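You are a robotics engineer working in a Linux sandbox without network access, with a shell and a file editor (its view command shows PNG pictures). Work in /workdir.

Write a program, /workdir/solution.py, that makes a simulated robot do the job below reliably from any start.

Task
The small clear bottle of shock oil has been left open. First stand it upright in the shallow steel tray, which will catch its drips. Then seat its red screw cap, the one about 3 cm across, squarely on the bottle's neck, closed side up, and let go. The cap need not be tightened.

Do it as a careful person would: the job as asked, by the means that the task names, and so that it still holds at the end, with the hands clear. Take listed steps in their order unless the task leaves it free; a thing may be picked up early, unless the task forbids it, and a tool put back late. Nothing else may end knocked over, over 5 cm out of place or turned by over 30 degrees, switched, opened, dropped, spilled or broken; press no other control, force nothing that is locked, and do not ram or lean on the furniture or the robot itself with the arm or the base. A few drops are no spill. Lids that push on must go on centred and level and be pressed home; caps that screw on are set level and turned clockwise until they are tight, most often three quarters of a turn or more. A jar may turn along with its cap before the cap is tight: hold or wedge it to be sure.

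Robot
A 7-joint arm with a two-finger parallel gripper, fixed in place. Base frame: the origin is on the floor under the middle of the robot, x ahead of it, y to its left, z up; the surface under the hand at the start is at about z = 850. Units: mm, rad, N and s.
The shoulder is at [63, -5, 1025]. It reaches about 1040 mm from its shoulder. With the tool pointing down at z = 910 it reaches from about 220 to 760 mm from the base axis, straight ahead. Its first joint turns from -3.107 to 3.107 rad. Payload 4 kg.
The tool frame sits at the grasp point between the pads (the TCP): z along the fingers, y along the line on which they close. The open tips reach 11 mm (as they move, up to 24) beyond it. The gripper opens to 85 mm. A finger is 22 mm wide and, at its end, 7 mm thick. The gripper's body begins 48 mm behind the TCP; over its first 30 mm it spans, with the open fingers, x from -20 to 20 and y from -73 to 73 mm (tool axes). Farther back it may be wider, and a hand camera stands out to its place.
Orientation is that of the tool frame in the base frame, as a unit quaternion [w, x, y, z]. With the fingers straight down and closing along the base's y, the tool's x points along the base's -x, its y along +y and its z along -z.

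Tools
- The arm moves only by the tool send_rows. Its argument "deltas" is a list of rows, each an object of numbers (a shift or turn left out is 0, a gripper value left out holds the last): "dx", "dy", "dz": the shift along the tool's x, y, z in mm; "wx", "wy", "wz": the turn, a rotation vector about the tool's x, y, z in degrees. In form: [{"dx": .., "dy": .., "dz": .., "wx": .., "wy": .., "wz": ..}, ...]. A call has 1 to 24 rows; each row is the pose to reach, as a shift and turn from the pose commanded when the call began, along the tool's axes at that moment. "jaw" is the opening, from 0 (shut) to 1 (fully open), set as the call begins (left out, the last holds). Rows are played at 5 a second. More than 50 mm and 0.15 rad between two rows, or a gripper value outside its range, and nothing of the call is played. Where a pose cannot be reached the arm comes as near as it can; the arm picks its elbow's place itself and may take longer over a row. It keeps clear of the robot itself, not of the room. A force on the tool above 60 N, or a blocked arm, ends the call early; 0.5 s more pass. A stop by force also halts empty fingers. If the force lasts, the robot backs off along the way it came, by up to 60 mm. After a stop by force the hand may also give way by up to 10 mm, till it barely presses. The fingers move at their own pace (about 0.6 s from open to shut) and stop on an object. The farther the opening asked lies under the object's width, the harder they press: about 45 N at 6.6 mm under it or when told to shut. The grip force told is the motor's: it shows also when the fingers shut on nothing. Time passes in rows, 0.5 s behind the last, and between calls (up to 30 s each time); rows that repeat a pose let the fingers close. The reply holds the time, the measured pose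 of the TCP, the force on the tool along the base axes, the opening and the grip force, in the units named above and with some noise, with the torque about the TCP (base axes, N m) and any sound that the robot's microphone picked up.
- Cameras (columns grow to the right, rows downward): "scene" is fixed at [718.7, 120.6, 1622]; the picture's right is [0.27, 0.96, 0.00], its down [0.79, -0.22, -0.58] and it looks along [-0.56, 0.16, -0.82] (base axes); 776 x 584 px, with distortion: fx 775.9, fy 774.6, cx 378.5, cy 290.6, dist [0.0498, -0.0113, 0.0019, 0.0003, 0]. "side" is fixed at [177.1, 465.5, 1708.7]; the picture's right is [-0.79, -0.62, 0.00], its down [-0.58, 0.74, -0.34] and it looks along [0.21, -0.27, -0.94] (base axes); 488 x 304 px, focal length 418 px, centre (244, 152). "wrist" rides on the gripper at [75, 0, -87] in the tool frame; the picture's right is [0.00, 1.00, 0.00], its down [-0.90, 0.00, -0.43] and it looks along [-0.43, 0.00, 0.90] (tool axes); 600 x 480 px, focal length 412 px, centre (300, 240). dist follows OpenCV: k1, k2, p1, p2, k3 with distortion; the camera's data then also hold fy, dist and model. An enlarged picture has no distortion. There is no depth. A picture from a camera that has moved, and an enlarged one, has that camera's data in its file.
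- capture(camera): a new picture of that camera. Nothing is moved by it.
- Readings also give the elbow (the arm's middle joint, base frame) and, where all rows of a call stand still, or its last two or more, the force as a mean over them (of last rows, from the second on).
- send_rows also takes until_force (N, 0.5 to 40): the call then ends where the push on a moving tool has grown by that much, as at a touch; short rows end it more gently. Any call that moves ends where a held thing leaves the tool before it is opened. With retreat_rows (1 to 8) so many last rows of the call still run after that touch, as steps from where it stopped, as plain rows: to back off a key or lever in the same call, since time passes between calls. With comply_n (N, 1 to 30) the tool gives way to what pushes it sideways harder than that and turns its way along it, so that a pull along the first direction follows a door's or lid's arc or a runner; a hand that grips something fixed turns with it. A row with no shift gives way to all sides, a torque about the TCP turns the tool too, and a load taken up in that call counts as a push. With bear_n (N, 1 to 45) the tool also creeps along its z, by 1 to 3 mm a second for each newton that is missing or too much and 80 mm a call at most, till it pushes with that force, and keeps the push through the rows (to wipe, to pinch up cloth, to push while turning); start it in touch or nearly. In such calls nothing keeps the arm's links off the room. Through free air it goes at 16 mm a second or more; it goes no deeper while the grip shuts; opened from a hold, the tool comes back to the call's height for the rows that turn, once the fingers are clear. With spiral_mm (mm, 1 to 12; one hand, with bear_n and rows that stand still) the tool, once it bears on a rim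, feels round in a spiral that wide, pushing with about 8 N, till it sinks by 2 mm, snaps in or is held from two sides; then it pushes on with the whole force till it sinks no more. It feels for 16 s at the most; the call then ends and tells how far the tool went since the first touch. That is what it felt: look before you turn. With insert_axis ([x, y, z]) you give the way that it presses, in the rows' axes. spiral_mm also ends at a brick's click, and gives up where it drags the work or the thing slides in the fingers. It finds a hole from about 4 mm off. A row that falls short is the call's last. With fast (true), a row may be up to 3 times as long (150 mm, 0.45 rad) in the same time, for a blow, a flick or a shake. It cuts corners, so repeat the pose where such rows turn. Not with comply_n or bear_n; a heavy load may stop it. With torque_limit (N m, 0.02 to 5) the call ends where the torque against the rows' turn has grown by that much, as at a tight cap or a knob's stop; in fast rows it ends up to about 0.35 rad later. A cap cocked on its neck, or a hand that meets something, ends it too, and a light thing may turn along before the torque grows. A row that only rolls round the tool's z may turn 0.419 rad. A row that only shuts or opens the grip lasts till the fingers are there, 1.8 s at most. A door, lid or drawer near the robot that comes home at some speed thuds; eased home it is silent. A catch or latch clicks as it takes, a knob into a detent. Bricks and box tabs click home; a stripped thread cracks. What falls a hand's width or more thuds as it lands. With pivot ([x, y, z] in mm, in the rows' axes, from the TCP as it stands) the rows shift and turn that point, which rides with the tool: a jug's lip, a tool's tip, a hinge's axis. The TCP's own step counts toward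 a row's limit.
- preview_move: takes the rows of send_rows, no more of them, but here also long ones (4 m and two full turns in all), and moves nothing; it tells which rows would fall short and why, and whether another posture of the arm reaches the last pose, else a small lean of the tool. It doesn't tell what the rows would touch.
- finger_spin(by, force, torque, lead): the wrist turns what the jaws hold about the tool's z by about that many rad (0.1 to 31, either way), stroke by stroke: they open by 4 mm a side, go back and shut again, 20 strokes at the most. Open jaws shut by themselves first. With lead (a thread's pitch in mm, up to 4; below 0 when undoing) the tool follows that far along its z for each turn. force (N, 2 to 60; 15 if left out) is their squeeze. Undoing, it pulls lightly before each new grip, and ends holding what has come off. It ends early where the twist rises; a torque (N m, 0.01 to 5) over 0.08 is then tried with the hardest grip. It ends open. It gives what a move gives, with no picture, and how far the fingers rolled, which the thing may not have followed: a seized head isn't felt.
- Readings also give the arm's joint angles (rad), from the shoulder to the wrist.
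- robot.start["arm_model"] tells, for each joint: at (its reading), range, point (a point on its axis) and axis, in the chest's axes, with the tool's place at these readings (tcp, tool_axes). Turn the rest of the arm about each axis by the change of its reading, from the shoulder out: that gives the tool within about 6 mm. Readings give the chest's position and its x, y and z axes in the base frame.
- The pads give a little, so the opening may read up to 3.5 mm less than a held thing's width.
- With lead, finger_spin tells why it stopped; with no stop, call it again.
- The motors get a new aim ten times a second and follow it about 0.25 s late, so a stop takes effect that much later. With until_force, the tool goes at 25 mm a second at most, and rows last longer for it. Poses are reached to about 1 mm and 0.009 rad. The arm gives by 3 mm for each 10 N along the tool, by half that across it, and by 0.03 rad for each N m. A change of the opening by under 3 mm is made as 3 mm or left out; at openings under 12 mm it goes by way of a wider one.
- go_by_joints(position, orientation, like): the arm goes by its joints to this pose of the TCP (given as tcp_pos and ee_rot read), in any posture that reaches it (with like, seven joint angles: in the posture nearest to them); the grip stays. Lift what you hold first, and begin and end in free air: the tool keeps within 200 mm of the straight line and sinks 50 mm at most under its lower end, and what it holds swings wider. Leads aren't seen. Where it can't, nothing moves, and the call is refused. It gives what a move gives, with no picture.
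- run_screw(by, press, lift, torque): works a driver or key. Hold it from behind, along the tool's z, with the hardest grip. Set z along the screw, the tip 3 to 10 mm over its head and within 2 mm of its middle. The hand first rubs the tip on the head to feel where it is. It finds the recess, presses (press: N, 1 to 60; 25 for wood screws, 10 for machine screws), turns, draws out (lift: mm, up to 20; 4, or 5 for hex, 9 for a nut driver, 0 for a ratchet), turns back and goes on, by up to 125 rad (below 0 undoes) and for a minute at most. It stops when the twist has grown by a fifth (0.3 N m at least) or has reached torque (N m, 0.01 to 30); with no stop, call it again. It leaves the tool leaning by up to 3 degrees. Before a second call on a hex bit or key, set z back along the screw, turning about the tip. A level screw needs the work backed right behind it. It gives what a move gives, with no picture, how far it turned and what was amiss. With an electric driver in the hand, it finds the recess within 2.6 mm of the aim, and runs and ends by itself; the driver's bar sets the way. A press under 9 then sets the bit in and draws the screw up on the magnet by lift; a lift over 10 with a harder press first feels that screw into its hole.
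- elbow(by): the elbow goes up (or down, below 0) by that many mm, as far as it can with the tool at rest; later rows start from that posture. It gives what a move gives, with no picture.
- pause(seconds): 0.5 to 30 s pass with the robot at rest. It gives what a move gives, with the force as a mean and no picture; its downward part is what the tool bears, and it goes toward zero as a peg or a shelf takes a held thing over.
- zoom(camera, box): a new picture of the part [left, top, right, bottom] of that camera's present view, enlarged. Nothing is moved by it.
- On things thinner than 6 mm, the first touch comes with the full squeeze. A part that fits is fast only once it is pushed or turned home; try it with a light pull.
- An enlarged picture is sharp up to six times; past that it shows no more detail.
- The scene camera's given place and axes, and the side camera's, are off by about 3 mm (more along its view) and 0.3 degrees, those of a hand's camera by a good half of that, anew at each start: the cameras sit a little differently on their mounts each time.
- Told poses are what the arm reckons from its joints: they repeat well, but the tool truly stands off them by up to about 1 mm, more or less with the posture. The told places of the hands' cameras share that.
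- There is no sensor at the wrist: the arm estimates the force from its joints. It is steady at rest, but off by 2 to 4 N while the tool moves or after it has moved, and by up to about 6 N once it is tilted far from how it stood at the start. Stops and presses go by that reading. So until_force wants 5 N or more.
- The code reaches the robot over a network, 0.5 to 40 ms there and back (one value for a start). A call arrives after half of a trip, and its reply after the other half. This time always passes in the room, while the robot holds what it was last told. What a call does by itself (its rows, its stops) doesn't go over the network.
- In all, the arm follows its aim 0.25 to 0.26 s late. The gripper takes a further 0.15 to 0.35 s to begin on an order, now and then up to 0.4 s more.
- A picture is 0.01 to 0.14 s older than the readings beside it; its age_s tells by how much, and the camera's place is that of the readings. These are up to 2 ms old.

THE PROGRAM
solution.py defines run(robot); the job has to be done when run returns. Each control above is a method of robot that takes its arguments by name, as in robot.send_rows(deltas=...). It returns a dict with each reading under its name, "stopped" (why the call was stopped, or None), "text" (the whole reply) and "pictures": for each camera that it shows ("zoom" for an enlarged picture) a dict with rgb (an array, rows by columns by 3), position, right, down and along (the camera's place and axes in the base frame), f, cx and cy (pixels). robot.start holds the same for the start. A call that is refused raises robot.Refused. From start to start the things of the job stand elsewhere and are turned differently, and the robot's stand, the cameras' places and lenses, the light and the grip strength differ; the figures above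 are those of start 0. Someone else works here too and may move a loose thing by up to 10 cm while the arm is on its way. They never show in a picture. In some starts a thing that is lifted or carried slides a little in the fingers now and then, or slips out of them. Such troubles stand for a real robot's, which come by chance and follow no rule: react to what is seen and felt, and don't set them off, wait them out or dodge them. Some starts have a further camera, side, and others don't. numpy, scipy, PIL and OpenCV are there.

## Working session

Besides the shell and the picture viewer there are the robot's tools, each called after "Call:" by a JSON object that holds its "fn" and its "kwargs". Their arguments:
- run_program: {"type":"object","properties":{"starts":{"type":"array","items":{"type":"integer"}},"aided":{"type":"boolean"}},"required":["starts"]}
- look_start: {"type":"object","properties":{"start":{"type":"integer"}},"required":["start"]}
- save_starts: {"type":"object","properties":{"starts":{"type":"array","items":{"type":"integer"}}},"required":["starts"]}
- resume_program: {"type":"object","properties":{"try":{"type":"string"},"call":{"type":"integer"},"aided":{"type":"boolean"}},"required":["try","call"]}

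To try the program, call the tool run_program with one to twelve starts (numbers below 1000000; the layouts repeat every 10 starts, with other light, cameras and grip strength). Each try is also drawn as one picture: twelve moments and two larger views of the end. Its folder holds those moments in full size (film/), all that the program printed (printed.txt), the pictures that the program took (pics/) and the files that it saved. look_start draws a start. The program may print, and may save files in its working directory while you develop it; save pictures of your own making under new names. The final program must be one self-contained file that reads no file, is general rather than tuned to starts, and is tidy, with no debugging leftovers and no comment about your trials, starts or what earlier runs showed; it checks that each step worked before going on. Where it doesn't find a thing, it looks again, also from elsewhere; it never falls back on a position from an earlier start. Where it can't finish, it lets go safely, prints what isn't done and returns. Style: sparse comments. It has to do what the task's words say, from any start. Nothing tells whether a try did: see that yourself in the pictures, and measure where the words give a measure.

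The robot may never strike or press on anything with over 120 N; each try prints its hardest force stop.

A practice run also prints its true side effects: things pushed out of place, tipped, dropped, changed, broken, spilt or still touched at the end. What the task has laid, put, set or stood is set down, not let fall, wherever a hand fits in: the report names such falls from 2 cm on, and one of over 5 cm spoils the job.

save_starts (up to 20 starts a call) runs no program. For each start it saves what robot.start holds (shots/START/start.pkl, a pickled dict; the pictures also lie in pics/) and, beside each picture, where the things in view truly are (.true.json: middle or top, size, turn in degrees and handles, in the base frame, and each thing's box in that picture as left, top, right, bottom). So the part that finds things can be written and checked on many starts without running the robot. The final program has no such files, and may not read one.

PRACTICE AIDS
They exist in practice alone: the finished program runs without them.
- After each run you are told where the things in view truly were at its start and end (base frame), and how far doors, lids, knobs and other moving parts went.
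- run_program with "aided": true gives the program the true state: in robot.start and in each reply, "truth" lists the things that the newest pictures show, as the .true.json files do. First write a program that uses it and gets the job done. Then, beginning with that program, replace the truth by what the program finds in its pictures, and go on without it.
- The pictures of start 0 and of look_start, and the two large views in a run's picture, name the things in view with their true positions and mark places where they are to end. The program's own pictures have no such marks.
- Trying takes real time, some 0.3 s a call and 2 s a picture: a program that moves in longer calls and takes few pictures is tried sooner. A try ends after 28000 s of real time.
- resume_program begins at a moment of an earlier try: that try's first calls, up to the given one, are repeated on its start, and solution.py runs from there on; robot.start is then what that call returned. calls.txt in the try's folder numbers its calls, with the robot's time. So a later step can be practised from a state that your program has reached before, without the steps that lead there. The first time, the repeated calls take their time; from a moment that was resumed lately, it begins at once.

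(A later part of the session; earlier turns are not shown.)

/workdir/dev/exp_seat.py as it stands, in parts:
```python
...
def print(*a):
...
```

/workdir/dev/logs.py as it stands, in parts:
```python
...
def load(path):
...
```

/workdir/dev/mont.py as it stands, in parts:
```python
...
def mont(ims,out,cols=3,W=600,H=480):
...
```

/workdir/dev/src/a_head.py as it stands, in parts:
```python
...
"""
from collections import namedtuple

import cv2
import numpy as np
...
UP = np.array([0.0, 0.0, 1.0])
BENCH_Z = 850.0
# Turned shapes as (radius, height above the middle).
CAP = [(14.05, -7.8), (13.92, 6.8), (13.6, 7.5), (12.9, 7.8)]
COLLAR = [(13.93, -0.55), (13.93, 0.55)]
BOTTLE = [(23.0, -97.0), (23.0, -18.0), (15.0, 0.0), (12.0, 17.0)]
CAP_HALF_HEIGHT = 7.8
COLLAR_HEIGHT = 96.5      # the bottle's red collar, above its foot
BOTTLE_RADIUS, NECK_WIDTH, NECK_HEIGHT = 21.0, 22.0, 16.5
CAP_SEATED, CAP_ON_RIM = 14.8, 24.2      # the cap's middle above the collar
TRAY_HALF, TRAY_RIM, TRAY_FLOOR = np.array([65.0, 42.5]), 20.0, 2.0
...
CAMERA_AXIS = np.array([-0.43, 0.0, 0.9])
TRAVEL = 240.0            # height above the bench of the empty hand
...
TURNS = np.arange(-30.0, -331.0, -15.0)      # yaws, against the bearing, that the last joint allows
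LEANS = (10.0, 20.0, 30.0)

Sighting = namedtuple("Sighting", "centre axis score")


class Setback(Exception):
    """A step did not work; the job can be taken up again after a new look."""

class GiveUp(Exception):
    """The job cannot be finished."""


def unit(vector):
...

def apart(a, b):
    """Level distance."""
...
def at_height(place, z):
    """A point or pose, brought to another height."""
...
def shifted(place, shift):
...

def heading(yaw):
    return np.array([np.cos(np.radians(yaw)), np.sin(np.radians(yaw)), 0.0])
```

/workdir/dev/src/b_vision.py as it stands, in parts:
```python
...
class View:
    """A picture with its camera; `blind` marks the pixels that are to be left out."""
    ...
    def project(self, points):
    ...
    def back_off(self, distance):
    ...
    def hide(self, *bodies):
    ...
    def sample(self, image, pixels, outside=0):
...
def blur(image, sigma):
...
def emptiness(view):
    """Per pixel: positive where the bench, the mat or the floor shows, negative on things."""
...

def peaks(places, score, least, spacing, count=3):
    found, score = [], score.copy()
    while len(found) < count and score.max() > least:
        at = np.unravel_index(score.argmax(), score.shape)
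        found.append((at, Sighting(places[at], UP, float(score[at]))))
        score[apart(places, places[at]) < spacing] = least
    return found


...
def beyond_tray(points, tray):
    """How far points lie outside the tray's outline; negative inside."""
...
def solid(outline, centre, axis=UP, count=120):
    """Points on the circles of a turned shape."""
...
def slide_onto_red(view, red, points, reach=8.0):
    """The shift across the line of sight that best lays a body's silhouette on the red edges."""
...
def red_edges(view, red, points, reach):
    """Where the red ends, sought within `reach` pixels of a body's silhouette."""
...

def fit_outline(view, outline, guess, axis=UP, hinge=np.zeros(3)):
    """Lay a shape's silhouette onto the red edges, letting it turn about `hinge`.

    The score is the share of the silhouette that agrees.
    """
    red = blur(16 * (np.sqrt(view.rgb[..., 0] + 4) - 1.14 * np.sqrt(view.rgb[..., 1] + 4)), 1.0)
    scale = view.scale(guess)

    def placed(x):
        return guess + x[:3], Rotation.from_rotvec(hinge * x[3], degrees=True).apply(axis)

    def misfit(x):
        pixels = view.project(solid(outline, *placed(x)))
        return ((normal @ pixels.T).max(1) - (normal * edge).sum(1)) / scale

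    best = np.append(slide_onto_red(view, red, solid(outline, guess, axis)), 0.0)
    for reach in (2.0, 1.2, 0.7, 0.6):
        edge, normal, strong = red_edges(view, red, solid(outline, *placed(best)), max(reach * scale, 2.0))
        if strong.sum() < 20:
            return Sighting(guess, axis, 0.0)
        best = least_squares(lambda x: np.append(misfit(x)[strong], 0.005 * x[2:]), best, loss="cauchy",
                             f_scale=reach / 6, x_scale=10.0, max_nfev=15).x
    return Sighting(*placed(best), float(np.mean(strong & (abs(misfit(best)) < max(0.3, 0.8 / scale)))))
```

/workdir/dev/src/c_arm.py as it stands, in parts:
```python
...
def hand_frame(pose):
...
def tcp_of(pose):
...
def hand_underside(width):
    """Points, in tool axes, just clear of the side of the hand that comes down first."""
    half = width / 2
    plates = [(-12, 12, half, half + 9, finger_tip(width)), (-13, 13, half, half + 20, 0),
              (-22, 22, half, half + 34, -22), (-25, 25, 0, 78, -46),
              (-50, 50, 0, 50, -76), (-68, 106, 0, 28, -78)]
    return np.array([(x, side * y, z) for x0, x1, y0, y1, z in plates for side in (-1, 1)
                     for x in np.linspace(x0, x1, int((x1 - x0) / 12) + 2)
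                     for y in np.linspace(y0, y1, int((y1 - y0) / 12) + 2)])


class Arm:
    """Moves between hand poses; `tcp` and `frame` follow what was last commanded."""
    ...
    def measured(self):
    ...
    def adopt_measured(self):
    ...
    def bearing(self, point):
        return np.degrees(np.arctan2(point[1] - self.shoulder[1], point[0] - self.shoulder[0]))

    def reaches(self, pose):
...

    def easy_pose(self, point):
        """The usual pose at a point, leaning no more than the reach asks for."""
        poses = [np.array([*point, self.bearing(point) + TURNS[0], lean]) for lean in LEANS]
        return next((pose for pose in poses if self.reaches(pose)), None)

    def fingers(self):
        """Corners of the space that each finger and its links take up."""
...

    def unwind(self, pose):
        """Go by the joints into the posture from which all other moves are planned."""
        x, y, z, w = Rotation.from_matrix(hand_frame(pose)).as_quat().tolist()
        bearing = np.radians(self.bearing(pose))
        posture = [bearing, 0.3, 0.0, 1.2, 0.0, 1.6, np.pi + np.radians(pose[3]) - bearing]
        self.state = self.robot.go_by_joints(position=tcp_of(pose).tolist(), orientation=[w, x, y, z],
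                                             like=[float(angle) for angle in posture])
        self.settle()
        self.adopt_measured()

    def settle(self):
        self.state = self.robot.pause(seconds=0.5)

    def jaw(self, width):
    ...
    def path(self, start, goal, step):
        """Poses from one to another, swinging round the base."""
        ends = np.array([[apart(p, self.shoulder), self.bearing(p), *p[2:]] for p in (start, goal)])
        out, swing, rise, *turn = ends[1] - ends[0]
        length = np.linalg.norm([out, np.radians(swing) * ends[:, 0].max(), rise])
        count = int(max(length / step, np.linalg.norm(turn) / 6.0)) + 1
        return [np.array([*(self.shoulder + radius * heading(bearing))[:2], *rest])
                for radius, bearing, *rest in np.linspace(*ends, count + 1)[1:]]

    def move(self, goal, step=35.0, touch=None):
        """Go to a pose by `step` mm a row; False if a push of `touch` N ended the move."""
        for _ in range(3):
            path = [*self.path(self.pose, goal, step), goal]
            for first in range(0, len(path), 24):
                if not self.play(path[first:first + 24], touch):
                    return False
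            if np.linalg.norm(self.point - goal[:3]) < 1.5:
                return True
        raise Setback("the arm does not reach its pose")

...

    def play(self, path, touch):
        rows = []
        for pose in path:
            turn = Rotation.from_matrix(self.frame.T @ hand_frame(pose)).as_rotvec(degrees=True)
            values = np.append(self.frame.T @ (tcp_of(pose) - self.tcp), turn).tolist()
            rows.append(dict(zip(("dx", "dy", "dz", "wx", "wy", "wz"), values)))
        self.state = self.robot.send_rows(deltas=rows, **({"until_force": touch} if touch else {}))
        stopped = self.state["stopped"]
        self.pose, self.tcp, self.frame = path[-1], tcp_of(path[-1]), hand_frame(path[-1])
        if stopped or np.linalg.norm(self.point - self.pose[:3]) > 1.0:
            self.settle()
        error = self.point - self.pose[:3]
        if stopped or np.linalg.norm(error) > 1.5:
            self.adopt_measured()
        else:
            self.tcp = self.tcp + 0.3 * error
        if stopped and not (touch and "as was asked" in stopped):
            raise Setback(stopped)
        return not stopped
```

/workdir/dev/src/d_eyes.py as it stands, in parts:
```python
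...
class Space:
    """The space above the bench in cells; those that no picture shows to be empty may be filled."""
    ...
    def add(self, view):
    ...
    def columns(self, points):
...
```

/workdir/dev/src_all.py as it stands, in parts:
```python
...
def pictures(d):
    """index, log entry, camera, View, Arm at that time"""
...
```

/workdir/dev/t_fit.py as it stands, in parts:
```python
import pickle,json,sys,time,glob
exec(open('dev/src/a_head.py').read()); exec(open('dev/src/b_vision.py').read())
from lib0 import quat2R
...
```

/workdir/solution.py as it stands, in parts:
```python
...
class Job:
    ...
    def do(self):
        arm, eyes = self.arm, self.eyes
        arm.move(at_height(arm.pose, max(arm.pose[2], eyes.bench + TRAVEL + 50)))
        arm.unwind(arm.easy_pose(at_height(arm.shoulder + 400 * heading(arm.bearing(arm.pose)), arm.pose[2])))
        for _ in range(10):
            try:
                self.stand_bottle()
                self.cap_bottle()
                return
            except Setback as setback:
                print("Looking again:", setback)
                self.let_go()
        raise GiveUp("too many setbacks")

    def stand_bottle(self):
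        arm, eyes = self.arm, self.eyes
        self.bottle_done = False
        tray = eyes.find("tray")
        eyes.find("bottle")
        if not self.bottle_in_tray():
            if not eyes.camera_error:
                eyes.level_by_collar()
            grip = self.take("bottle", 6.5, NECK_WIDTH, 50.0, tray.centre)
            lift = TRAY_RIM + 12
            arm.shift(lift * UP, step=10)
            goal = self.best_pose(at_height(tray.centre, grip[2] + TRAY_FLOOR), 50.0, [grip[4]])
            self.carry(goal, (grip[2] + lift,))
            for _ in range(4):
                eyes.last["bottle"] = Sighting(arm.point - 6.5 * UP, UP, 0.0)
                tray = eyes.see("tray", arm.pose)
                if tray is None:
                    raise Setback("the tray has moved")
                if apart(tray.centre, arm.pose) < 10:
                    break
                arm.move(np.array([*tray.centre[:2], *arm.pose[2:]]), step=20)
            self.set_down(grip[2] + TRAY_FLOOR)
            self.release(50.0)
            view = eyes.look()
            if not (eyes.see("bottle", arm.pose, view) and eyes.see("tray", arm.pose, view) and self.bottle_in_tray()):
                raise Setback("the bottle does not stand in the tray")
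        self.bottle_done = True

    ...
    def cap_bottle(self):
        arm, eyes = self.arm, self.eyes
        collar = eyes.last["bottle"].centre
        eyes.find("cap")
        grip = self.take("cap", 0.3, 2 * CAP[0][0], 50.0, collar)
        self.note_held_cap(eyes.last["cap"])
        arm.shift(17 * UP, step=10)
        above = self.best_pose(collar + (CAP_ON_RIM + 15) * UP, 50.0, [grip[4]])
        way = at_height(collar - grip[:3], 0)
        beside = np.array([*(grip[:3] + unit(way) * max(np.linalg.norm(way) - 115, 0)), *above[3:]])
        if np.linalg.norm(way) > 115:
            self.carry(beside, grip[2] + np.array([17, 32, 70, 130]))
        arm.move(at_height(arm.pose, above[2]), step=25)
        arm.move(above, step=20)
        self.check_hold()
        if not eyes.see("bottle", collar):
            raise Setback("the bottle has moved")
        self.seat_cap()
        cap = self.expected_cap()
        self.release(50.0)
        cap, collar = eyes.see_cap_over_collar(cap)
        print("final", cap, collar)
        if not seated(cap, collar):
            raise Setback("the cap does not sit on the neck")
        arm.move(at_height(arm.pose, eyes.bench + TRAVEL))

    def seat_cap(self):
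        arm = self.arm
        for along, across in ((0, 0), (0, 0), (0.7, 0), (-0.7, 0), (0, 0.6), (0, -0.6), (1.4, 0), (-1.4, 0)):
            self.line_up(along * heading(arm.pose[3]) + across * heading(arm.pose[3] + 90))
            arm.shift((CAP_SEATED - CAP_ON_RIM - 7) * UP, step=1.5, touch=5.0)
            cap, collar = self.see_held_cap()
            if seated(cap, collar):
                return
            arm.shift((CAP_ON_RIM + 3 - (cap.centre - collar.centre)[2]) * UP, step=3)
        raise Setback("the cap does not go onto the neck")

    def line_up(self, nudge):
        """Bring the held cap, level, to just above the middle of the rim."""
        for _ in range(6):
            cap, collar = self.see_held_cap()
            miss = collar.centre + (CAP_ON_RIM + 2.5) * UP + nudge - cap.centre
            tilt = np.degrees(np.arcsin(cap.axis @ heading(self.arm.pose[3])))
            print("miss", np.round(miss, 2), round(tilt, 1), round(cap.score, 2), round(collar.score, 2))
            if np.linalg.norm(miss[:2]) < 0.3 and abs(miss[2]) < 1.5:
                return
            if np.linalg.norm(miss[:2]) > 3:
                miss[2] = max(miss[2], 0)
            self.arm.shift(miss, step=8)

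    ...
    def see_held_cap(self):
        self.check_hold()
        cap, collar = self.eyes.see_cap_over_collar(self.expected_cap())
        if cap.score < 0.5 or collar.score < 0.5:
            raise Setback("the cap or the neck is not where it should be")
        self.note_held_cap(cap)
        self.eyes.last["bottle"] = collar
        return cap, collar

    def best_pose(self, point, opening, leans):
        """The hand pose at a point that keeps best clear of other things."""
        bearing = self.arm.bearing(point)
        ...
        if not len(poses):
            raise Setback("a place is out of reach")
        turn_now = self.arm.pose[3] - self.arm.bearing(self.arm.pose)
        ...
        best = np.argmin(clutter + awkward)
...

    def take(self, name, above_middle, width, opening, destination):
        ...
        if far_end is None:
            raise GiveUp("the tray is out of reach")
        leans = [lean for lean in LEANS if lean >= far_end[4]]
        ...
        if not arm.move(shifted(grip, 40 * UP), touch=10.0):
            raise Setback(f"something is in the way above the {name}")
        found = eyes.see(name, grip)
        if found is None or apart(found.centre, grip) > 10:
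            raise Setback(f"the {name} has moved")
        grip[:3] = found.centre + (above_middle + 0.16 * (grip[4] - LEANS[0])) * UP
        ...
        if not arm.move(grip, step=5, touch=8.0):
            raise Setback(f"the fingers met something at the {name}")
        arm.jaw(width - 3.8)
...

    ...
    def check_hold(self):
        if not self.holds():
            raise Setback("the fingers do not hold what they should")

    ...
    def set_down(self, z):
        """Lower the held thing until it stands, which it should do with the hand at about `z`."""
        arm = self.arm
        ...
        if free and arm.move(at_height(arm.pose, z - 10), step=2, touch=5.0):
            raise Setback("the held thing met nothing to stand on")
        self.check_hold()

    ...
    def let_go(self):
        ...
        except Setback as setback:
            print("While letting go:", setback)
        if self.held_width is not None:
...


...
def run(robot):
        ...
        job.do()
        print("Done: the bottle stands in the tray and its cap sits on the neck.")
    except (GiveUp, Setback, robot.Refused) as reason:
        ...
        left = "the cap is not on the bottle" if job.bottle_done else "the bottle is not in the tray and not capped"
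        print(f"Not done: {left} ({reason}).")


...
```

```bash
cd /workdir; cat > dev/t_g.py <<'EOF'
exec(open('/workdir/dev/src_all.py').read())
ims=[]
for d,stop in (('012_start23',52),('012_start21',49),('013_start26',46),('012_start20',49)):
    d='runs/'+d
    sp=Space(np.array([60,0,850.]))
    for i,l,c,v in pictures(d):
        if i==0 or i>stop or c=='zoom': continue
        sp.add(v); T=v.T
    filled=sp.votes<-1.5
    for mode in (0,1,2):
        f=filled.copy()
        if mode==1: f[...,3:]&=ndimage.binary_opening(f,np.ones((2,2,3)))[...,3:]
        if mode==2: f[...,2:]&=ndimage.binary_opening(f,np.ones((3,3,3)))[...,2:]
        b,_=ndimage.label(f); top=((np.isin(b,b[...,0])&(b>0))*sp.levels).max(-1)
        im=cv2.applyColorMap((top*1.3).astype(np.uint8),cv2.COLORMAP_TURBO)[...,::-1].copy(); im[top==0]=0
        for k,t in T.items():
            a=sp.columns(t); im[a[0],a[1]]=255
        ims.append((f'{d[5:]} {mode}',cv2.resize(im[105:180,85:160][::-1,::-1],(375,375),interpolation=0)))
mont([ims[3*j+i] for i in range(3) for j in range(4)],'dev/a.png',4,375,375)
EOF
python dev/t_g.py
```

```text
(no output)
```

View /workdir/dev/a.png

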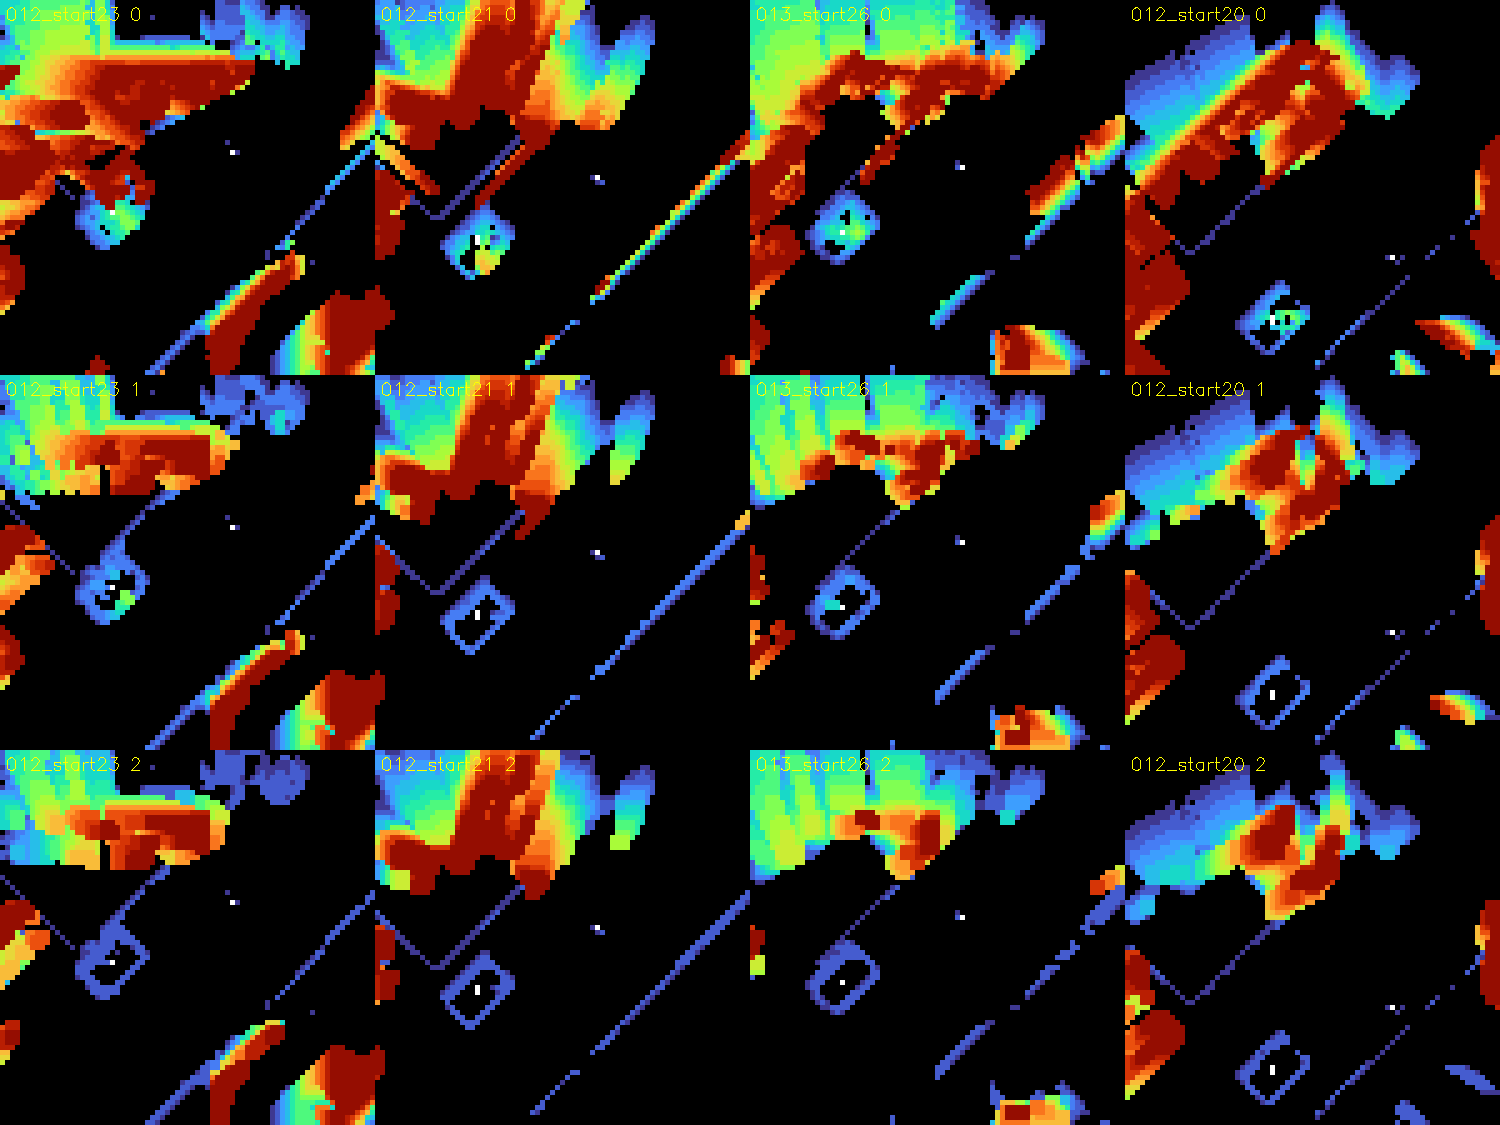

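```bash
cd /workdir; cp -r dev/src dev/src_v1; python - <<'EOF'
import re
p='dev/src/a_head.py'; s=open(p).read()
s=s.replace("CAP = [(14.05, -7.8), (13.92, 6.8), (13.6, 7.5), (12.9, 7.8)]","CAP = [(13.84, -7.85), (13.84, 6.7), (13.5, 7.5), (12.7, 7.85)]")
s=s.replace("CAP_HALF_HEIGHT = 7.8\n","CAP_RADIUS, CAP_HALF_HEIGHT = 13.84, 7.85\n")
s=s.replace("CAP_SEATED, CAP_ON_RIM = 14.8, 24.2 ","CAP_SEATED, CAP_ON_RIM = 15.4, 24.2 ")
s=s.replace("LEANS = (10.0, 20.0, 30.0)\n","LEANS = (10.0, 20.0, 30.0)\nLEAN_BACK, LEAN_AHEAD = -52.0, 38.0          # as far as the hand can lean at the bench\nOPENING = 50.0\n")
s=s.replace('''def heading(yaw):''','''def yaw_of(vector):
    return np.degrees(np.arctan2(vector[1], vector[0]))


def heading(yaw):''')
open(p,'w').write(s)

p='dev/src/b_vision.py'; s=open(p).read()
s=s[:s.index("def fit_outline")]+'''def fit_outline(view, outline, guess, axis=UP, hinges=()):
    """Lay a shape's silhouette onto the red edges, letting it turn about the given hinges.

    The score is the share of the silhouette that agrees.
    """
    red = blur(16 * (np.sqrt(view.rgb[..., 0] + 4) - 1.14 * np.sqrt(view.rgb[..., 1] + 4)), 1.0)
    scale, hinges = view.scale(guess), np.reshape(hinges, (-1, 3))

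    def placed(x):
        return guess + x[:3], Rotation.from_rotvec(x[3:] @ hinges, degrees=True).apply(axis)

    def misfit(x):
        pixels = view.project(solid(outline, *placed(x)))
        return ((normal @ pixels.T).max(1) - (normal * edge).sum(1)) / scale

    best = np.append(slide_onto_red(view, red, solid(outline, guess, axis)), np.zeros(len(hinges)))
    for reach in (2.0, 1.2, 0.7, 0.6):
        edge, normal, strong = red_edges(view, red, solid(outline, *placed(best)), max(reach * scale, 2.0))
        if strong.sum() < 20:
            return Sighting(guess, axis, 0.0)
        best = least_squares(lambda x: np.append(misfit(x)[strong], 0.005 * x[2:]), best, loss="cauchy",
                             f_scale=reach / 6, x_scale=10.0, max_nfev=15).x
    return Sighting(*placed(best), float(np.mean(strong & (abs(misfit(best)) < max(0.3, 0.8 / scale)))))


def fit_cap(view, guess):
    """A loose cap, however it lies; `axis` points to its closed side."""
    return fit_outline(view, CAP, guess)

'''
s=s.replace("def peaks(places, score, least, spacing, count=3):","def peaks(places, score, least, spacing, count=4):")
open(p,'w').write(s)

p='dev/src/c_arm.py'; s=open(p).read()
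s=s.replace('''              (-50, 50, 0, 50, -76), (-68, 106, 0, 28, -78)]''','''              (-50, 50, 0, 50, -76), (-68, 106, 0, 28, -78), (-56, 56, 0, 40, -150), (-56, 56, 0, 40, -220)]''')
s=s.replace('''        return np.degrees(np.arctan2(point[1] - self.shoulder[1], point[0] - self.shoulder[0]))''','''        return yaw_of(point[:3] - self.shoulder)''')
a=s.index("    def unwind(self"); b=s.index("    def settle(self")
s=s[:a]+'''    def unwind(self):
        """Bring an elbow that is swung to the side back over the arm, as all other moves expect."""
        for bearing in self.bearing(self.pose) + np.array([0, -20, 20, -45, 45]):
            if abs(self.state["joint angles"][2]) < 0.6:
                return
            pose = self.easy_pose(at_height(self.shoulder + 400 * heading(bearing), self.pose[2]))
            x, y, z, w = Rotation.from_matrix(hand_frame(pose)).as_quat().tolist()
            posture = np.radians([bearing, 15, 0, 70, 0, 90, 180 + TURNS[0]]).tolist()
            with suppress(self.robot.Refused):
                self.robot.go_by_joints(position=tcp_of(pose).tolist(), orientation=[w, x, y, z], like=posture)
                self.settle()
                self.adopt_measured()

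'''+s[b:]
open(p,'w').write(s)
p='dev/src/a_head.py'; s=open(p).read()
s=s.replace("from collections import namedtuple\n","from collections import namedtuple\nfrom contextlib import suppress\n")
open(p,'w').write(s)
EOF
cat > dev/src/d_eyes.py <<'EOF'

# ---------------------------------------------------------------- finding things

SPOTTERS = {"tray": [(spot_trays, TRAY_RIM)],
            "bottle": [(spot_collars, COLLAR_HEIGHT), (spot_caps, COLLAR_HEIGHT + (CAP_SEATED + CAP_ON_RIM) / 2)],
            "cap": [(spot_caps, CAP_HALF_HEIGHT)]}


class Space:
    """The space above the bench in cells; those that no picture shows to be empty may be filled."""

    def __init__(self, middle, cell=10.0):
        ticks = np.arange(-900, 901, cell)
        self.cell, self.levels = cell, np.arange(cell, 200, cell)
        self.cells = np.stack(np.meshgrid(ticks, ticks, self.levels, indexing="ij"), -1) + middle
        self.votes = np.zeros(self.cells.shape[:3])

    def add(self, view):
        pixels = view.project(self.cells).reshape(len(self.cells), -1, 2)
        self.votes = np.maximum(self.votes + view.sample(emptiness(view), pixels).reshape(self.votes.shape), -6)

    def tops(self, left_out):
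        """For each column, the height of what stands on the bench."""
        filled = (self.votes < -1.5) & ~left_out[..., None]
        filled[..., 2:] &= ndimage.binary_opening(filled, np.ones((3, 3, 3)))[..., 2:]
        bodies, _ = ndimage.label(filled)
        standing = np.isin(bodies, bodies[..., 0]) & filled
        return (standing * self.levels).max(-1)

    def columns(self, points):
        index = np.round((points[..., :2] - self.cells[0, 0, 0, :2]) / self.cell).astype(int)
        return tuple(np.moveaxis(np.clip(index, 0, len(self.cells) - 1), -1, 0))


class Eyes:
    """Finds the things and keeps their last sightings; the bottle is known by its collar."""

    def __init__(self, robot, arm):
        self.robot, self.arm = robot, arm
        self.bench = BENCH_Z
        self.fixed = [camera for camera in robot.start["pictures"] if camera != "wrist"]
        self.space = Space(at_height(arm.shoulder, BENCH_Z))
        self.last = {}
        self.capped = False
        self.camera_error = 0.0

    def look(self, camera="wrist"):
        view = View(self.robot.capture(camera=camera)["pictures"][camera])
        if camera == "wrist":
            view.back_off(self.camera_error).hide(*self.arm.fingers())
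        self.space.add(view)
        return view

    def magnify(self, view, place, half=30.0):
        size = np.clip(half * view.scale(place), 40, 200) * np.array([1.25, 1.0])
        middle = np.clip(view.project(place), size, view.size - size)
        box = [int(side) for side in (*(middle - size), *(middle + size))]
        close = View(self.robot.zoom(camera="wrist", box=box)["pictures"]["zoom"])
        return close.back_off(self.camera_error)

    def go_over(self, place, height=TRAVEL):
        """Bring the hand camera as nearly over a place as the arm reaches; False if that is too far off."""
        arm = self.arm
        bearing = arm.bearing(place)
        for short in range(50, 260, 20):
            point = place[:3] - short * heading(bearing - 1500 / short)
            pose = arm.easy_pose(at_height(point, self.bench + height))
            if pose is not None:
                arm.rise_to(self.bench + TRAVEL)
                arm.move(pose)
                return True
        return False

    def leads(self, name):
        """Places worth a close look: the last one known, then from ever more views of the bench."""
        if name in self.last:
            yield self.last[name].centre
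        yield from self.spot(name, ["wrist", *self.fixed])
        for bearing in sorted((-40, 0, 40, 80), key=lambda b: abs(b - self.arm.bearing(self.arm.pose))):
            if self.go_over(self.arm.shoulder + 480 * heading(bearing), TRAVEL + 100):
                yield from self.spot(name, ["wrist", *self.fixed])

    def spot(self, name, cameras):
        spotted = []
        for view in map(self.look, cameras):
            middle = view.origin + view.axes[2] * (self.bench - view.origin[2]) / min(view.axes[2][2], -0.5)
            for spotter, height in SPOTTERS[name]:
                spotted += spotter(view, at_height(middle, self.bench + height), 550)
        return [sighting.centre for sighting in sorted(spotted, key=lambda s: -s.score)]

    def find(self, name):
        tried = []
        for place in self.leads(name):
            if all(apart(place, other) > 60 for other in tried) and self.go_over(place):
                tried.append(place)
                if self.see(name, place):
                    return self.last[name]
        raise GiveUp(f"the {name} is not to be found")

    def see(self, name, near, view=None):
        """Look for a thing round a place, from where the hand is."""
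        view = view or self.look()
        if name == "tray" and "bottle" in self.last:
            view.hide(solid(BOTTLE, self.last["bottle"].centre))
        for spotter, height in SPOTTERS[name]:
            for guess in spotter(view, at_height(near[:2], self.bench + height), 200 if name == "tray" else 130):
                found = guess if name == "tray" else self.measure(view, guess.centre, spotter is spot_caps)
                print("see", name, np.round(found.centre, 1), np.round(found.axis, 2), round(found.score, 2))
                if found.score > 0.7 and abs(found.centre[2] - guess.centre[2]) < 15:
                    return self.note(name, found, spotter is spot_caps)
        return None

    def measure(self, view, guess, is_cap):
        close = self.magnify(view, guess).hide(*self.arm.fingers())
        return fit_cap(close, guess) if is_cap else fit_outline(close, COLLAR, guess)

    def note(self, name, found, is_cap):
        if name == "bottle":
            self.capped = is_cap
            if is_cap:
                self.last["cap"] = found
                found = Sighting(at_height(found.centre, self.bench + TRAY_FLOOR + COLLAR_HEIGHT), UP, found.score)
        self.last[name] = found
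        return found

    def level_by_collar(self):
        """Split the collar's unexpected height between the camera's mount and the bench."""
        collar = self.last["bottle"]
        error = collar.centre[2] - COLLAR_HEIGHT - self.bench
        mount = np.clip(error, -7, 7)
        along = self.arm.frame @ CAMERA_AXIS
        self.camera_error += mount / along[2]
        self.bench += error - mount
        self.last["bottle"] = collar._replace(centre=collar.centre - along * mount / along[2])

    def see_cap_over_collar(self, guess):
        """The cap, in the hand or on the neck, and the collar below it, from one picture."""
        collar = self.last["bottle"].centre
        close = self.magnify(self.look(), (guess.centre + collar) / 2, 36.0)
        cap = fit_outline(close, CAP, guess.centre, guess.axis, self.arm.frame[:, 1])
        close.hide(solid(1.04 * np.array(CAP), cap.centre, cap.axis), *self.arm.fingers())
        return cap, fit_outline(close, COLLAR, collar)

    def clutter(self, poses, width, own):
        """For each pose, how many points under the hand lie in something other than the thing at `own`."""
        tray, bottle = self.last["tray"], self.last["bottle"].centre
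        ground = self.space.cells[:, :, 0]
        known = (beyond_tray(ground, tray) < 15) | (apart(ground, bottle) < 40) | (apart(ground, own) < 30)
        underside = hand_underside(width)
        points = np.array([tcp_of(pose) + underside @ hand_frame(pose).T for pose in poses])
        heights = points[..., 2] - self.bench
        hit = np.maximum(heights, 0) < self.space.tops(known)[self.space.columns(points)]
        hit |= (abs(beyond_tray(points, tray) + 2) < 6) & (heights < TRAY_RIM + 3)
        if apart(bottle, own) > BOTTLE_RADIUS:
            hit |= (apart(points, bottle) < BOTTLE_RADIUS + 6) & (points[..., 2] < bottle[2] + NECK_HEIGHT + 4)
        return hit.sum(1)

EOF
python - <<'EOF'
p='/workdir/dev/src/c_arm.py'; s=open(p).read()
s=s.replace('''    def play(self, path, touch):''','''    def rise_to(self, z, **options):
        if z > self.pose[2] + 2:
            self.move(at_height(self.pose, z), **options)

    def play(self, path, touch):''')
open(p,'w').write(s)
EOF
```

```text
(no output)
```

```bash
cd /workdir; python - <<'EOF'
import pickle,numpy as np
np.set_printoptions(precision=2,suppress=True,linewidth=200)
L=pickle.load(open('runs/013_start26/log.pkl','rb'))
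for i in range(100,128):
    l=L[i]; r=l['r']
    if 'tcp_pos' in r: print(i,'>'.join(l['where'][4:]),r['tcp_pos'],np.array(r['joint angles']),[x for x in r['text'].split('\n') if not x.startswith(('clock','tcp_pos','ee_rot','force','moment','gripper_','joint','elbow','chest','mean force'))])
EOF
```

```text
100 find>leads>go_over>move>play [467.7, 152.3, 1208.1] [0.48 0.2  0.08 1.12 0.07 1.67 2.58] []
101 find>leads>go_over>move>play [56.5, 434.9, 1209.6] [ 1.26  0.24 -0.55  1.1   0.25  1.69  2.44] []
105 find>leads>go_over>move>play [56.5, 434.9, 1209.6] [ 1.26  0.24 -0.55  1.1   0.25  1.7   2.44] []
106 find>leads>go_over>move>play [480.6, -109.6, 1208.8] [-0.03  0.2   0.22  1.13  0.05  1.67  2.61] []
108 find>leads>go_over>move>play [480.7, -109.1, 1208.9] [-0.03  0.2   0.22  1.13  0.05  1.67  2.61] []
109 find>leads>go_over>move>play [31.4, 432.9, 1209.3] [ 1.21  0.27 -0.73  1.1   0.3   1.7   2.41] []
110 find>leads>go_over>move>play>settle [31.4, 432.9, 1209.3] [ 1.21  0.27 -0.73  1.11  0.3   1.7   2.41] []
111 find>leads>go_over>move>play [-102.0, 402.9, 1209.2] [ 1.27  0.6  -1.68  1.1   0.85  1.95  2.  ] ["out of reach, approached as far as the arm can: row 5 (row 5: the arm would meet the robot's body; short by 34.0 mm and 0.087 rad)"]
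112 find>leads>go_over>move>play>settle [-101.6, 403.1, 1209.2] [ 1.27  0.6  -1.68  1.1   0.85  1.95  2.  ] []
113 find>leads>go_over>move>play [-138.5, 385.9, 1208.4] [ 1.39  0.69 -1.84  1.11  0.98  2.04  1.9 ] ["out of reach, approached as far as the arm can: row 2 (row 2: the arm would meet the robot's body; short by 29.0 mm and 0.07 rad)"]
114 find>leads>go_over>move>play>settle [-138.0, 386.0, 1208.6] [ 1.39  0.69 -1.84  1.11  0.98  2.04  1.91] []
115 find>leads>go_over>move>play [-139.3, 385.5, 1208.6] [ 1.4   0.69 -1.84  1.11  0.98  2.04  1.9 ] ["out of reach, approached as far as the arm can: row 1 (row 1: the arm would meet the robot's body; short by 30.0 mm and 0.07 rad)"]
116 find>leads>go_over>move>play>settle [-139.2, 385.5, 1208.7] [ 1.4   0.69 -1.84  1.11  0.98  2.04  1.9 ] []
117 move>play [-139.3, 385.6, 1208.6] [ 1.41  0.69 -1.83  1.1   0.98  2.04  1.91] []
118 find>go_over>move>play [-139.3, 385.5, 1208.7] [ 1.41  0.69 -1.83  1.1   0.98  2.04  1.91] []
119 find>go_over>move>play [440.9, 493.7, 1109.5] [ 0.57  0.79 -1.22  0.93  1.06  1.63  2.12] []
120 find>go_over>move>play>settle [440.7, 493.8, 1109.4] [ 0.57  0.79 -1.22  0.93  1.06  1.63  2.12] []
121 find>go_over>move>play [440.8, 491.4, 1107.5] [ 0.56  0.79 -1.23  0.95  1.06  1.62  2.11] []
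123 find>go_over>move>play [440.7, 491.5, 1107.4] [ 0.56  0.79 -1.23  0.95  1.06  1.62  2.11] []
124 find>go_over>move>play [440.7, 491.5, 1107.4] [ 0.56  0.79 -1.23  0.95  1.06  1.62  2.11] []
```

```bash
cd /workdir; python - <<'EOF'
p='dev/src/a_head.py'; s=open(p).read()
s=s.replace('''class GiveUp(Exception):''','''class OutOfReach(Setback):
    """The arm fell short of a pose."""


class GiveUp(Exception):''')
s=s.replace('''Sighting = namedtuple("Sighting", "centre axis score")
''','''Sighting = namedtuple("Sighting", "centre axis score")
Hold = namedtuple("Hold", "width home")
''')
open(p,'w').write(s)

p='dev/src/c_arm.py'; s=open(p).read()
s=s.replace('''raise Setback("the arm does not reach its pose")''','''raise OutOfReach("the arm does not reach its pose")''')
s=s.replace('''    def easy_pose(self, point):''','''    def drawn_in(self, pose):
        """A pose, brought towards the base until the arm reaches it."""
        while not self.reaches(pose) and apart(pose, self.shoulder) > 450:
            pose = shifted(pose, -2 * heading(self.bearing(pose)))
        return pose

    def easy_pose(self, point):''')
s=s.replace('''        return [np.array([*(self.shoulder + radius * heading(bearing))[:2], *rest])
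                for radius, bearing, *rest in np.linspace(*ends, count + 1)[1:]]''','''        return [self.drawn_in(np.array([*(self.shoulder + radius * heading(bearing))[:2], *rest]))
                for radius, bearing, *rest in np.linspace(*ends, count + 1)[1:-1]] + [goal]''')
s=s.replace('''            self.move(at_height(self.pose, z), **options)''','''            self.move(self.drawn_in(at_height(self.pose, z)), **options)''')
open(p,'w').write(s)

p='dev/src/d_eyes.py'; s=open(p).read()
a=s.index("        arm = self.arm\n        bearing = arm.bearing(place)"); b=s.index("    def leads(")
s=s[:a]+'''        arm = self.arm
        bearing = arm.bearing(place)
        for short in range(50, 300, 20):
            pose = arm.easy_pose(at_height(place[:3] - short * heading(bearing + TURNS[0]), self.bench + height))
            if pose is not None and abs(bearing) < 100:
                with suppress(OutOfReach):
                    arm.rise_to(self.bench + TRAVEL)
                    arm.move(pose)
                return True
        return False

'''+s[b:]
s=s.replace("(-40, 0, 40, 80)","(-40, -5, 30, 65)")
open(p,'w').write(s)
EOF
cat > dev/src/e_job.py <<'EOF'

# ---------------------------------------------------------------- the job

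def seated(cap, collar):
    rise = cap.centre[2] - collar.centre[2]
    return (min(cap.score, collar.score) > 0.5 and abs(rise - CAP_SEATED) < 3
            and apart(cap.centre, collar.centre) < 2.5 and cap.axis[2] > np.cos(np.radians(6)))


def cap_pinch(cap, lean):
    """Where to pinch a cap so that the finger tips stay clear of what it rests on."""
    rest = CAP_RADIUS * np.hypot(*cap.axis[:2]) + CAP_HALF_HEIGHT * abs(cap.axis[2])
    tips = 4 * np.cos(np.radians(lean)) + 11 * abs(np.sin(np.radians(lean)))
    return cap.centre + max(-2.0, 1.6 + tips - rest) * UP


class Job:
    def __init__(self, robot):
        self.arm = Arm(robot)
        self.eyes = Eyes(robot, self.arm)
        self.hold = None
        self.cap_in_hand = None
        self.cleared = []
        self.bottle_done = False

    def do(self):
        for _ in range(12):
            try:
                self.arm.rise_to(self.eyes.bench + TRAVEL + 50)
                self.arm.unwind()
                self.stand_bottle()
                self.cap_bottle()
                return
            except Setback as setback:
                print("Looking again:", setback)
                self.let_go()
        raise GiveUp("too many setbacks")

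    # The bottle

    def stand_bottle(self):
        arm, eyes = self.arm, self.eyes
        self.bottle_done = False
        tray = eyes.find("tray")
        eyes.find("bottle")
        if not (eyes.camera_error or eyes.capped or self.bottle_in_tray()):
            eyes.level_by_collar()
        if not self.bottle_in_tray():
            height, width = (CAP_SEATED, 2 * CAP_RADIUS) if eyes.capped else (6.5, NECK_WIDTH)
            grip = self.best_pose(self.poses_at(eyes.last["bottle"].centre + height * UP, self.leans_for(tray)))
            grip[:3] = self.approach("bottle", grip).centre + (height + 0.16 * (grip[4] - LEANS[0])) * UP
            self.grasp(grip, width)
            self.bring_over_tray(height)
            self.set_down(grip[2] + TRAY_FLOOR)
            self.release()
            view = eyes.look()
            if not (eyes.see("bottle", arm.pose, view) and eyes.see("tray", arm.pose, view) and self.bottle_in_tray()):
                raise Setback("the bottle does not stand in the tray")
        self.bottle_done = True

    def bring_over_tray(self, above_collar):
        arm, eyes = self.arm, self.eyes
        goal = self.best_pose(self.poses_at(at_height(eyes.last["tray"].centre, arm.pose[2]), [arm.pose[4]]))
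        self.carry(goal, [arm.pose[2] + TRAY_RIM + 12])
        for _ in range(4):
            eyes.last["bottle"] = Sighting(arm.point - above_collar * UP, UP, 0.0)
            tray = eyes.see("tray", arm.pose)
            if tray is None:
                break
            if apart(tray.centre, arm.pose) < 10:
                return
            arm.move(np.array([*tray.centre[:2], *arm.pose[2:]]), step=20)
        raise Setback("the tray has moved")

    def bottle_in_tray(self):
        return beyond_tray(self.eyes.last["bottle"].centre, self.eyes.last["tray"]) < -BOTTLE_RADIUS - 3

    # The cap

    def cap_bottle(self):
        arm, eyes = self.arm, self.eyes
        if eyes.capped:
            grip = self.best_pose(self.cap_poses(eyes.last["cap"]))
            self.approach("bottle", grip)
            cap, collar = eyes.see_cap_over_collar(eyes.last["cap"])
            if not seated(cap, collar):
                self.grasp_cap(cap, grip)
                self.hold = self.hold._replace(home=None)
        else:
            self.fetch_cap()
            self.bring_over_bottle()
        if self.hold:
            self.seat_cap()
            cap = self.expected_cap()
            self.release()
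            cap, collar = eyes.see_cap_over_collar(cap)
            print("final", np.round(cap.centre - collar.centre, 2), np.round(cap.axis, 3), round(cap.score, 2), round(collar.score, 2))
            if not seated(cap, collar):
                raise Setback("the cap does not sit squarely on the neck")
        arm.rise_to(eyes.bench + TRAVEL)
        if not (eyes.see("tray", collar.centre) and self.bottle_in_tray()):
            raise Setback("the bottle is no longer in the tray")

    def fetch_cap(self):
        """Take the cap closed side up, turning it over first if it lies otherwise."""
        for _ in range(6):
            cap = self.eyes.find("cap")
            for _ in range(3):
                grip = self.best_pose(self.cap_poses(cap))
                planned, cap = cap, self.approach("cap", grip)
                if planned.axis @ cap.axis > 0.95:
                    break
            self.grasp_cap(cap, grip)
            if cap.axis[2] > 0.7:
                return
            self.turn_cap_over()
        raise GiveUp("the cap does not come to lie closed side up")

    def cap_poses(self, cap):
        """Grips for a cap as it lies; on its side or its back it is to get a quarter turn from them."""
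        if cap.axis[2] > 0.7:
            return self.poses_at(cap.centre, self.leans_for(self.eyes.last["tray"]))
        if cap.axis[2] < -0.7:
            return self.poses_at(cap.centre, LEANS[-1:])
        bearing = self.arm.bearing(cap.centre)
        turns = (yaw_of(cap.axis) - bearing + np.array([180, 0])) % 360 - 360
        return [np.array([*cap.centre, bearing + turn, side * lean]) for turn, side in zip(turns, (1, -1))
                for lean in ((0, *LEANS) if side > 0 else LEANS) if -345 < turn < -15]

    def grasp_cap(self, cap, grip):
        grip[:3] = cap_pinch(cap, grip[4])
        if abs(cap.axis[2]) < 0.7:
            grip[3] += (yaw_of(cap.axis) - grip[3] + 90) % 180 - 90
        self.grasp(grip, 2 * CAP_RADIUS)
        self.note_cap_in_hand(cap)

    def turn_cap_over(self):
        """Set the held cap down on a free place with its closed side turned upward as far as the hand leans."""
        arm, eyes = self.arm, self.eyes
        lean = LEAN_AHEAD if self.expected_cap().axis @ heading(arm.pose[3]) > 0.7 else LEAN_BACK
        places = [at_height(place, eyes.bench + CAP_RADIUS) for place in self.cleared]
        places = [place for place in places if beyond_tray(place, eyes.last["tray"]) > 30] or places
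        goal = self.best_pose([pose for place in places for pose in self.poses_at(place, [lean])
                               if lean * np.cos(np.radians(pose[3] - arm.bearing(pose))) > 0.45 * abs(lean)],
                              lambda pose: apart(pose, arm.shoulder) / 15 - min(beyond_tray(pose, eyes.last["tray"]), 120) / 8)
        self.carry(goal, eyes.bench + np.array([36, 55, 90, 150]))
        self.set_down(goal[2])
        eyes.last["cap"] = self.expected_cap()
        arm.jaw(arm.width + 5)
        self.release()

    def bring_over_bottle(self):
        arm, eyes = self.arm, self.eyes
        grip, collar = arm.pose, eyes.last["bottle"].centre
        above = self.best_pose(self.poses_at(collar + (CAP_ON_RIM + 15) * UP, [grip[4]]))
        way = at_height(collar - grip[:3], 0)
        if np.linalg.norm(way) > 115:
            self.carry(shifted(above, -115 * unit(way)), grip[2] + np.array([17, 32, 70, 130]))
        arm.rise_to(above[2], step=25)
        arm.move(above, step=20)
        self.check_hold()
        if not eyes.see("bottle", collar, capped=False) or apart(eyes.last["bottle"].centre, collar) > 8:
            raise Setback("the bottle has moved")

    def seat_cap(self):
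        """Lower the cap onto the neck; where it stops on the rim, lift it and aim anew.

        Once down on the neck the cap holds on to the bottle, so from then on it must not be lifted.
        """
        arm, home = self.arm, self.hold.home
        for along, across in [(0, 0)] * 3 + [(0.5, 0), (-0.5, 0), (0, 0.4), (0, -0.4), (1, 0), (-1, 0), (0, 0)]:
            cap, collar = self.line_up(along * heading(arm.pose[3]) + across * heading(arm.pose[3] + 90))
            rim = arm.point[2] - (cap.centre - collar.centre)[2] + CAP_ON_RIM
            self.hold = self.hold._replace(home=None)
            arm.move(at_height(arm.pose, rim + CAP_SEATED - CAP_ON_RIM - 6), step=1.5, touch=5.0)
            print("sank", round(rim - arm.point[2], 1))
            if arm.point[2] < rim - 5:
                return
            arm.move(at_height(arm.pose, rim + 2.5), step=3)
            self.hold = self.hold._replace(home=home)
        raise Setback("the cap does not go onto the neck")

    def line_up(self, nudge):
        """Bring the held cap, level, to just above the middle of the rim."""
        arm = self.arm
        for tries_left in range(7, -1, -1):
            cap, collar = self.see_held_cap()
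            miss = collar.centre + (CAP_ON_RIM + 2) * UP + nudge - cap.centre
            tilt = np.degrees(np.arcsin(cap.axis @ heading(arm.pose[3])))
            off = np.linalg.norm(miss[:2])
            print("miss", np.round(miss, 2), round(tilt, 1), round(cap.score, 2), round(collar.score, 2))
            if not tries_left or (off < 0.7 - 0.06 * tries_left and abs(miss[2]) < 1.5 and abs(tilt) < 2.5):
                return cap, collar
            goal = shifted(arm.pose, miss if off > 1.2 else miss * [0.6, 0.6, 1.0])
            if abs(tilt) >= 2.5:
                goal[4] = np.clip(goal[4] + tilt, -5, 45)
            if off > 3 or abs(tilt) >= 2.5:
                goal[2] = max(goal[2] + 3, arm.pose[2])
            arm.move(goal, step=8)

    def note_cap_in_hand(self, cap):
        tcp, frame = self.arm.measured()
        self.cap_in_hand = frame.T @ (cap.centre - tcp), frame.T @ cap.axis

    def expected_cap(self):
        tcp, frame = self.arm.measured()
        return Sighting(tcp + frame @ self.cap_in_hand[0], frame @ self.cap_in_hand[1], 0.0)

    def see_held_cap(self):
        self.check_hold()
        cap, collar = self.eyes.see_cap_over_collar(self.expected_cap())
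        if cap.score < 0.5 or collar.score < 0.5:
            raise Setback("the cap or the neck is not where it should be")
        self.note_cap_in_hand(cap)
        self.eyes.last["bottle"] = collar
        return cap, collar

    # Taking, carrying and setting down

    def leans_for(self, tray):
        """The leans with which the hand also reaches over the bottle in the tray."""
        pose = self.arm.easy_pose(at_height(tray.centre, self.eyes.bench + COLLAR_HEIGHT + 80))
        if pose is None:
            raise GiveUp("the tray is out of reach")
        return [lean for lean in LEANS if lean >= pose[4]]

    def poses_at(self, point, leans):
        return [np.array([*point, self.arm.bearing(point) + turn, lean]) for turn in TURNS for lean in leans]

    def best_pose(self, poses, cost=lambda pose: 0):
        """Of several poses, one in reach that keeps clear of other things and needs little turning."""
        arm = self.arm
        poses = [pose for pose in poses if arm.reaches(shifted(pose, 42 * UP))]
        if not poses:
            raise GiveUp("a place is out of reach")
        turn = arm.pose[3] - arm.bearing(arm.pose)
        awkward = [abs(pose[3] - arm.bearing(pose) - turn) / 30 + abs(abs(pose[4]) - 10) / 5 + cost(pose) for pose in poses]
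        clutter = self.eyes.clutter(poses, OPENING, arm.pose if self.hold else poses[0])
        best = np.argmin(clutter + awkward)
        print("pose", np.round(poses[best]), round(poses[best][3] - arm.bearing(poses[best])), clutter[0], clutter[best])
        return poses[best]

    def approach(self, name, grip):
        """Bring the open hand to just above a grip and look at the thing once more."""
        arm = self.arm
        arm.rise_to(self.eyes.bench + TRAVEL)
        arm.jaw(OPENING)
        arm.move(arm.drawn_in(at_height(grip, arm.pose[2])))
        if not arm.move(shifted(grip, 40 * UP), touch=10.0):
            raise Setback(f"something is in the way above the {name}")
        found = self.eyes.see(name, grip)
        if found is None or apart(found.centre, grip) > 12:
            raise Setback(f"the {name} has moved")
        return found

    def grasp(self, grip, width):
        arm = self.arm
        arm.move(at_height(grip, arm.pose[2]))
        self.hold = Hold(width, grip)
        if not arm.move(grip, step=5, touch=8.0):
            raise Setback("the fingers met something")
        arm.jaw(width - 3.6)
        self.check_hold()
        self.cleared.append(grip[:3])

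    def holds(self):
        return self.hold is not None and abs(self.arm.width - self.hold.width) < 2.2

    def check_hold(self):
        if not self.holds():
            raise Setback("the fingers do not hold what they should")

    def carry(self, goal, heights):
        """Lift, and go to above a goal at the lowest height that is clear."""
        arm = self.arm
        paths = [arm.path(at_height(arm.pose, z), at_height(goal, z), 15) for z in heights]
        clutter = [self.eyes.clutter(path, arm.width, arm.pose).max() for path in paths]
        print("carry", *clutter)
        z = heights[np.argmin(clutter + 4 * np.arange(len(paths)))]
        arm.rise_to(z, step=12)
        arm.move(arm.drawn_in(at_height(goal, z)), step=20)
        self.check_hold()

    def set_down(self, z):
        """Lower the held thing until it stands, which it should do with the hand at about `z`."""
        arm = self.arm
        free = arm.move(at_height(arm.pose, z + 12), step=5, touch=5.0)
        if free and arm.move(at_height(arm.pose, z - 10), step=2, touch=5.0):
            raise Setback("the held thing met nothing to stand on")

    def release(self):
        self.arm.jaw(OPENING)
        self.hold = None
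        self.arm.rise_to(self.arm.pose[2] + 42, step=10)

    def let_go(self):
        """Put what is held back where it was taken, unless it rests already, and raise the hand."""
        arm = self.arm
        try:
            if self.holds() and self.hold.home is not None:
                arm.rise_to(max(arm.pose[2] + 10, self.hold.home[2] + TRAY_RIM + 12), step=10)
                arm.move(arm.drawn_in(at_height(self.hold.home, arm.pose[2])), step=20)
                arm.move(shifted(self.hold.home, 30 * UP), step=15)
                self.set_down(self.hold.home[2])
        except Setback as setback:
            print("While letting go:", setback)
        with suppress(Setback):
            if self.hold:
                self.release()
            arm.rise_to(self.eyes.bench + TRAVEL)


def run(robot):
    job = Job(robot)
    try:
        job.do()
        print("Done: the bottle stands in the tray and its cap sits on the neck.")
    except (GiveUp, robot.Refused) as reason:
        with suppress(robot.Refused):
            job.let_go()
        left = "the cap is not seated on the bottle" if job.bottle_done else "the bottle is not in the tray, nor capped"
        print(f"Not done: {left} ({reason}).")
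EOF
python - <<'EOF'
p='/workdir/dev/src/e_job.py'; s=open(p).read()
s=s.replace('eyes.see("bottle", collar, capped=False)','eyes.see("bottle", collar)')
open(p,'w').write(s)
EOF
```

```text
(no output)
```

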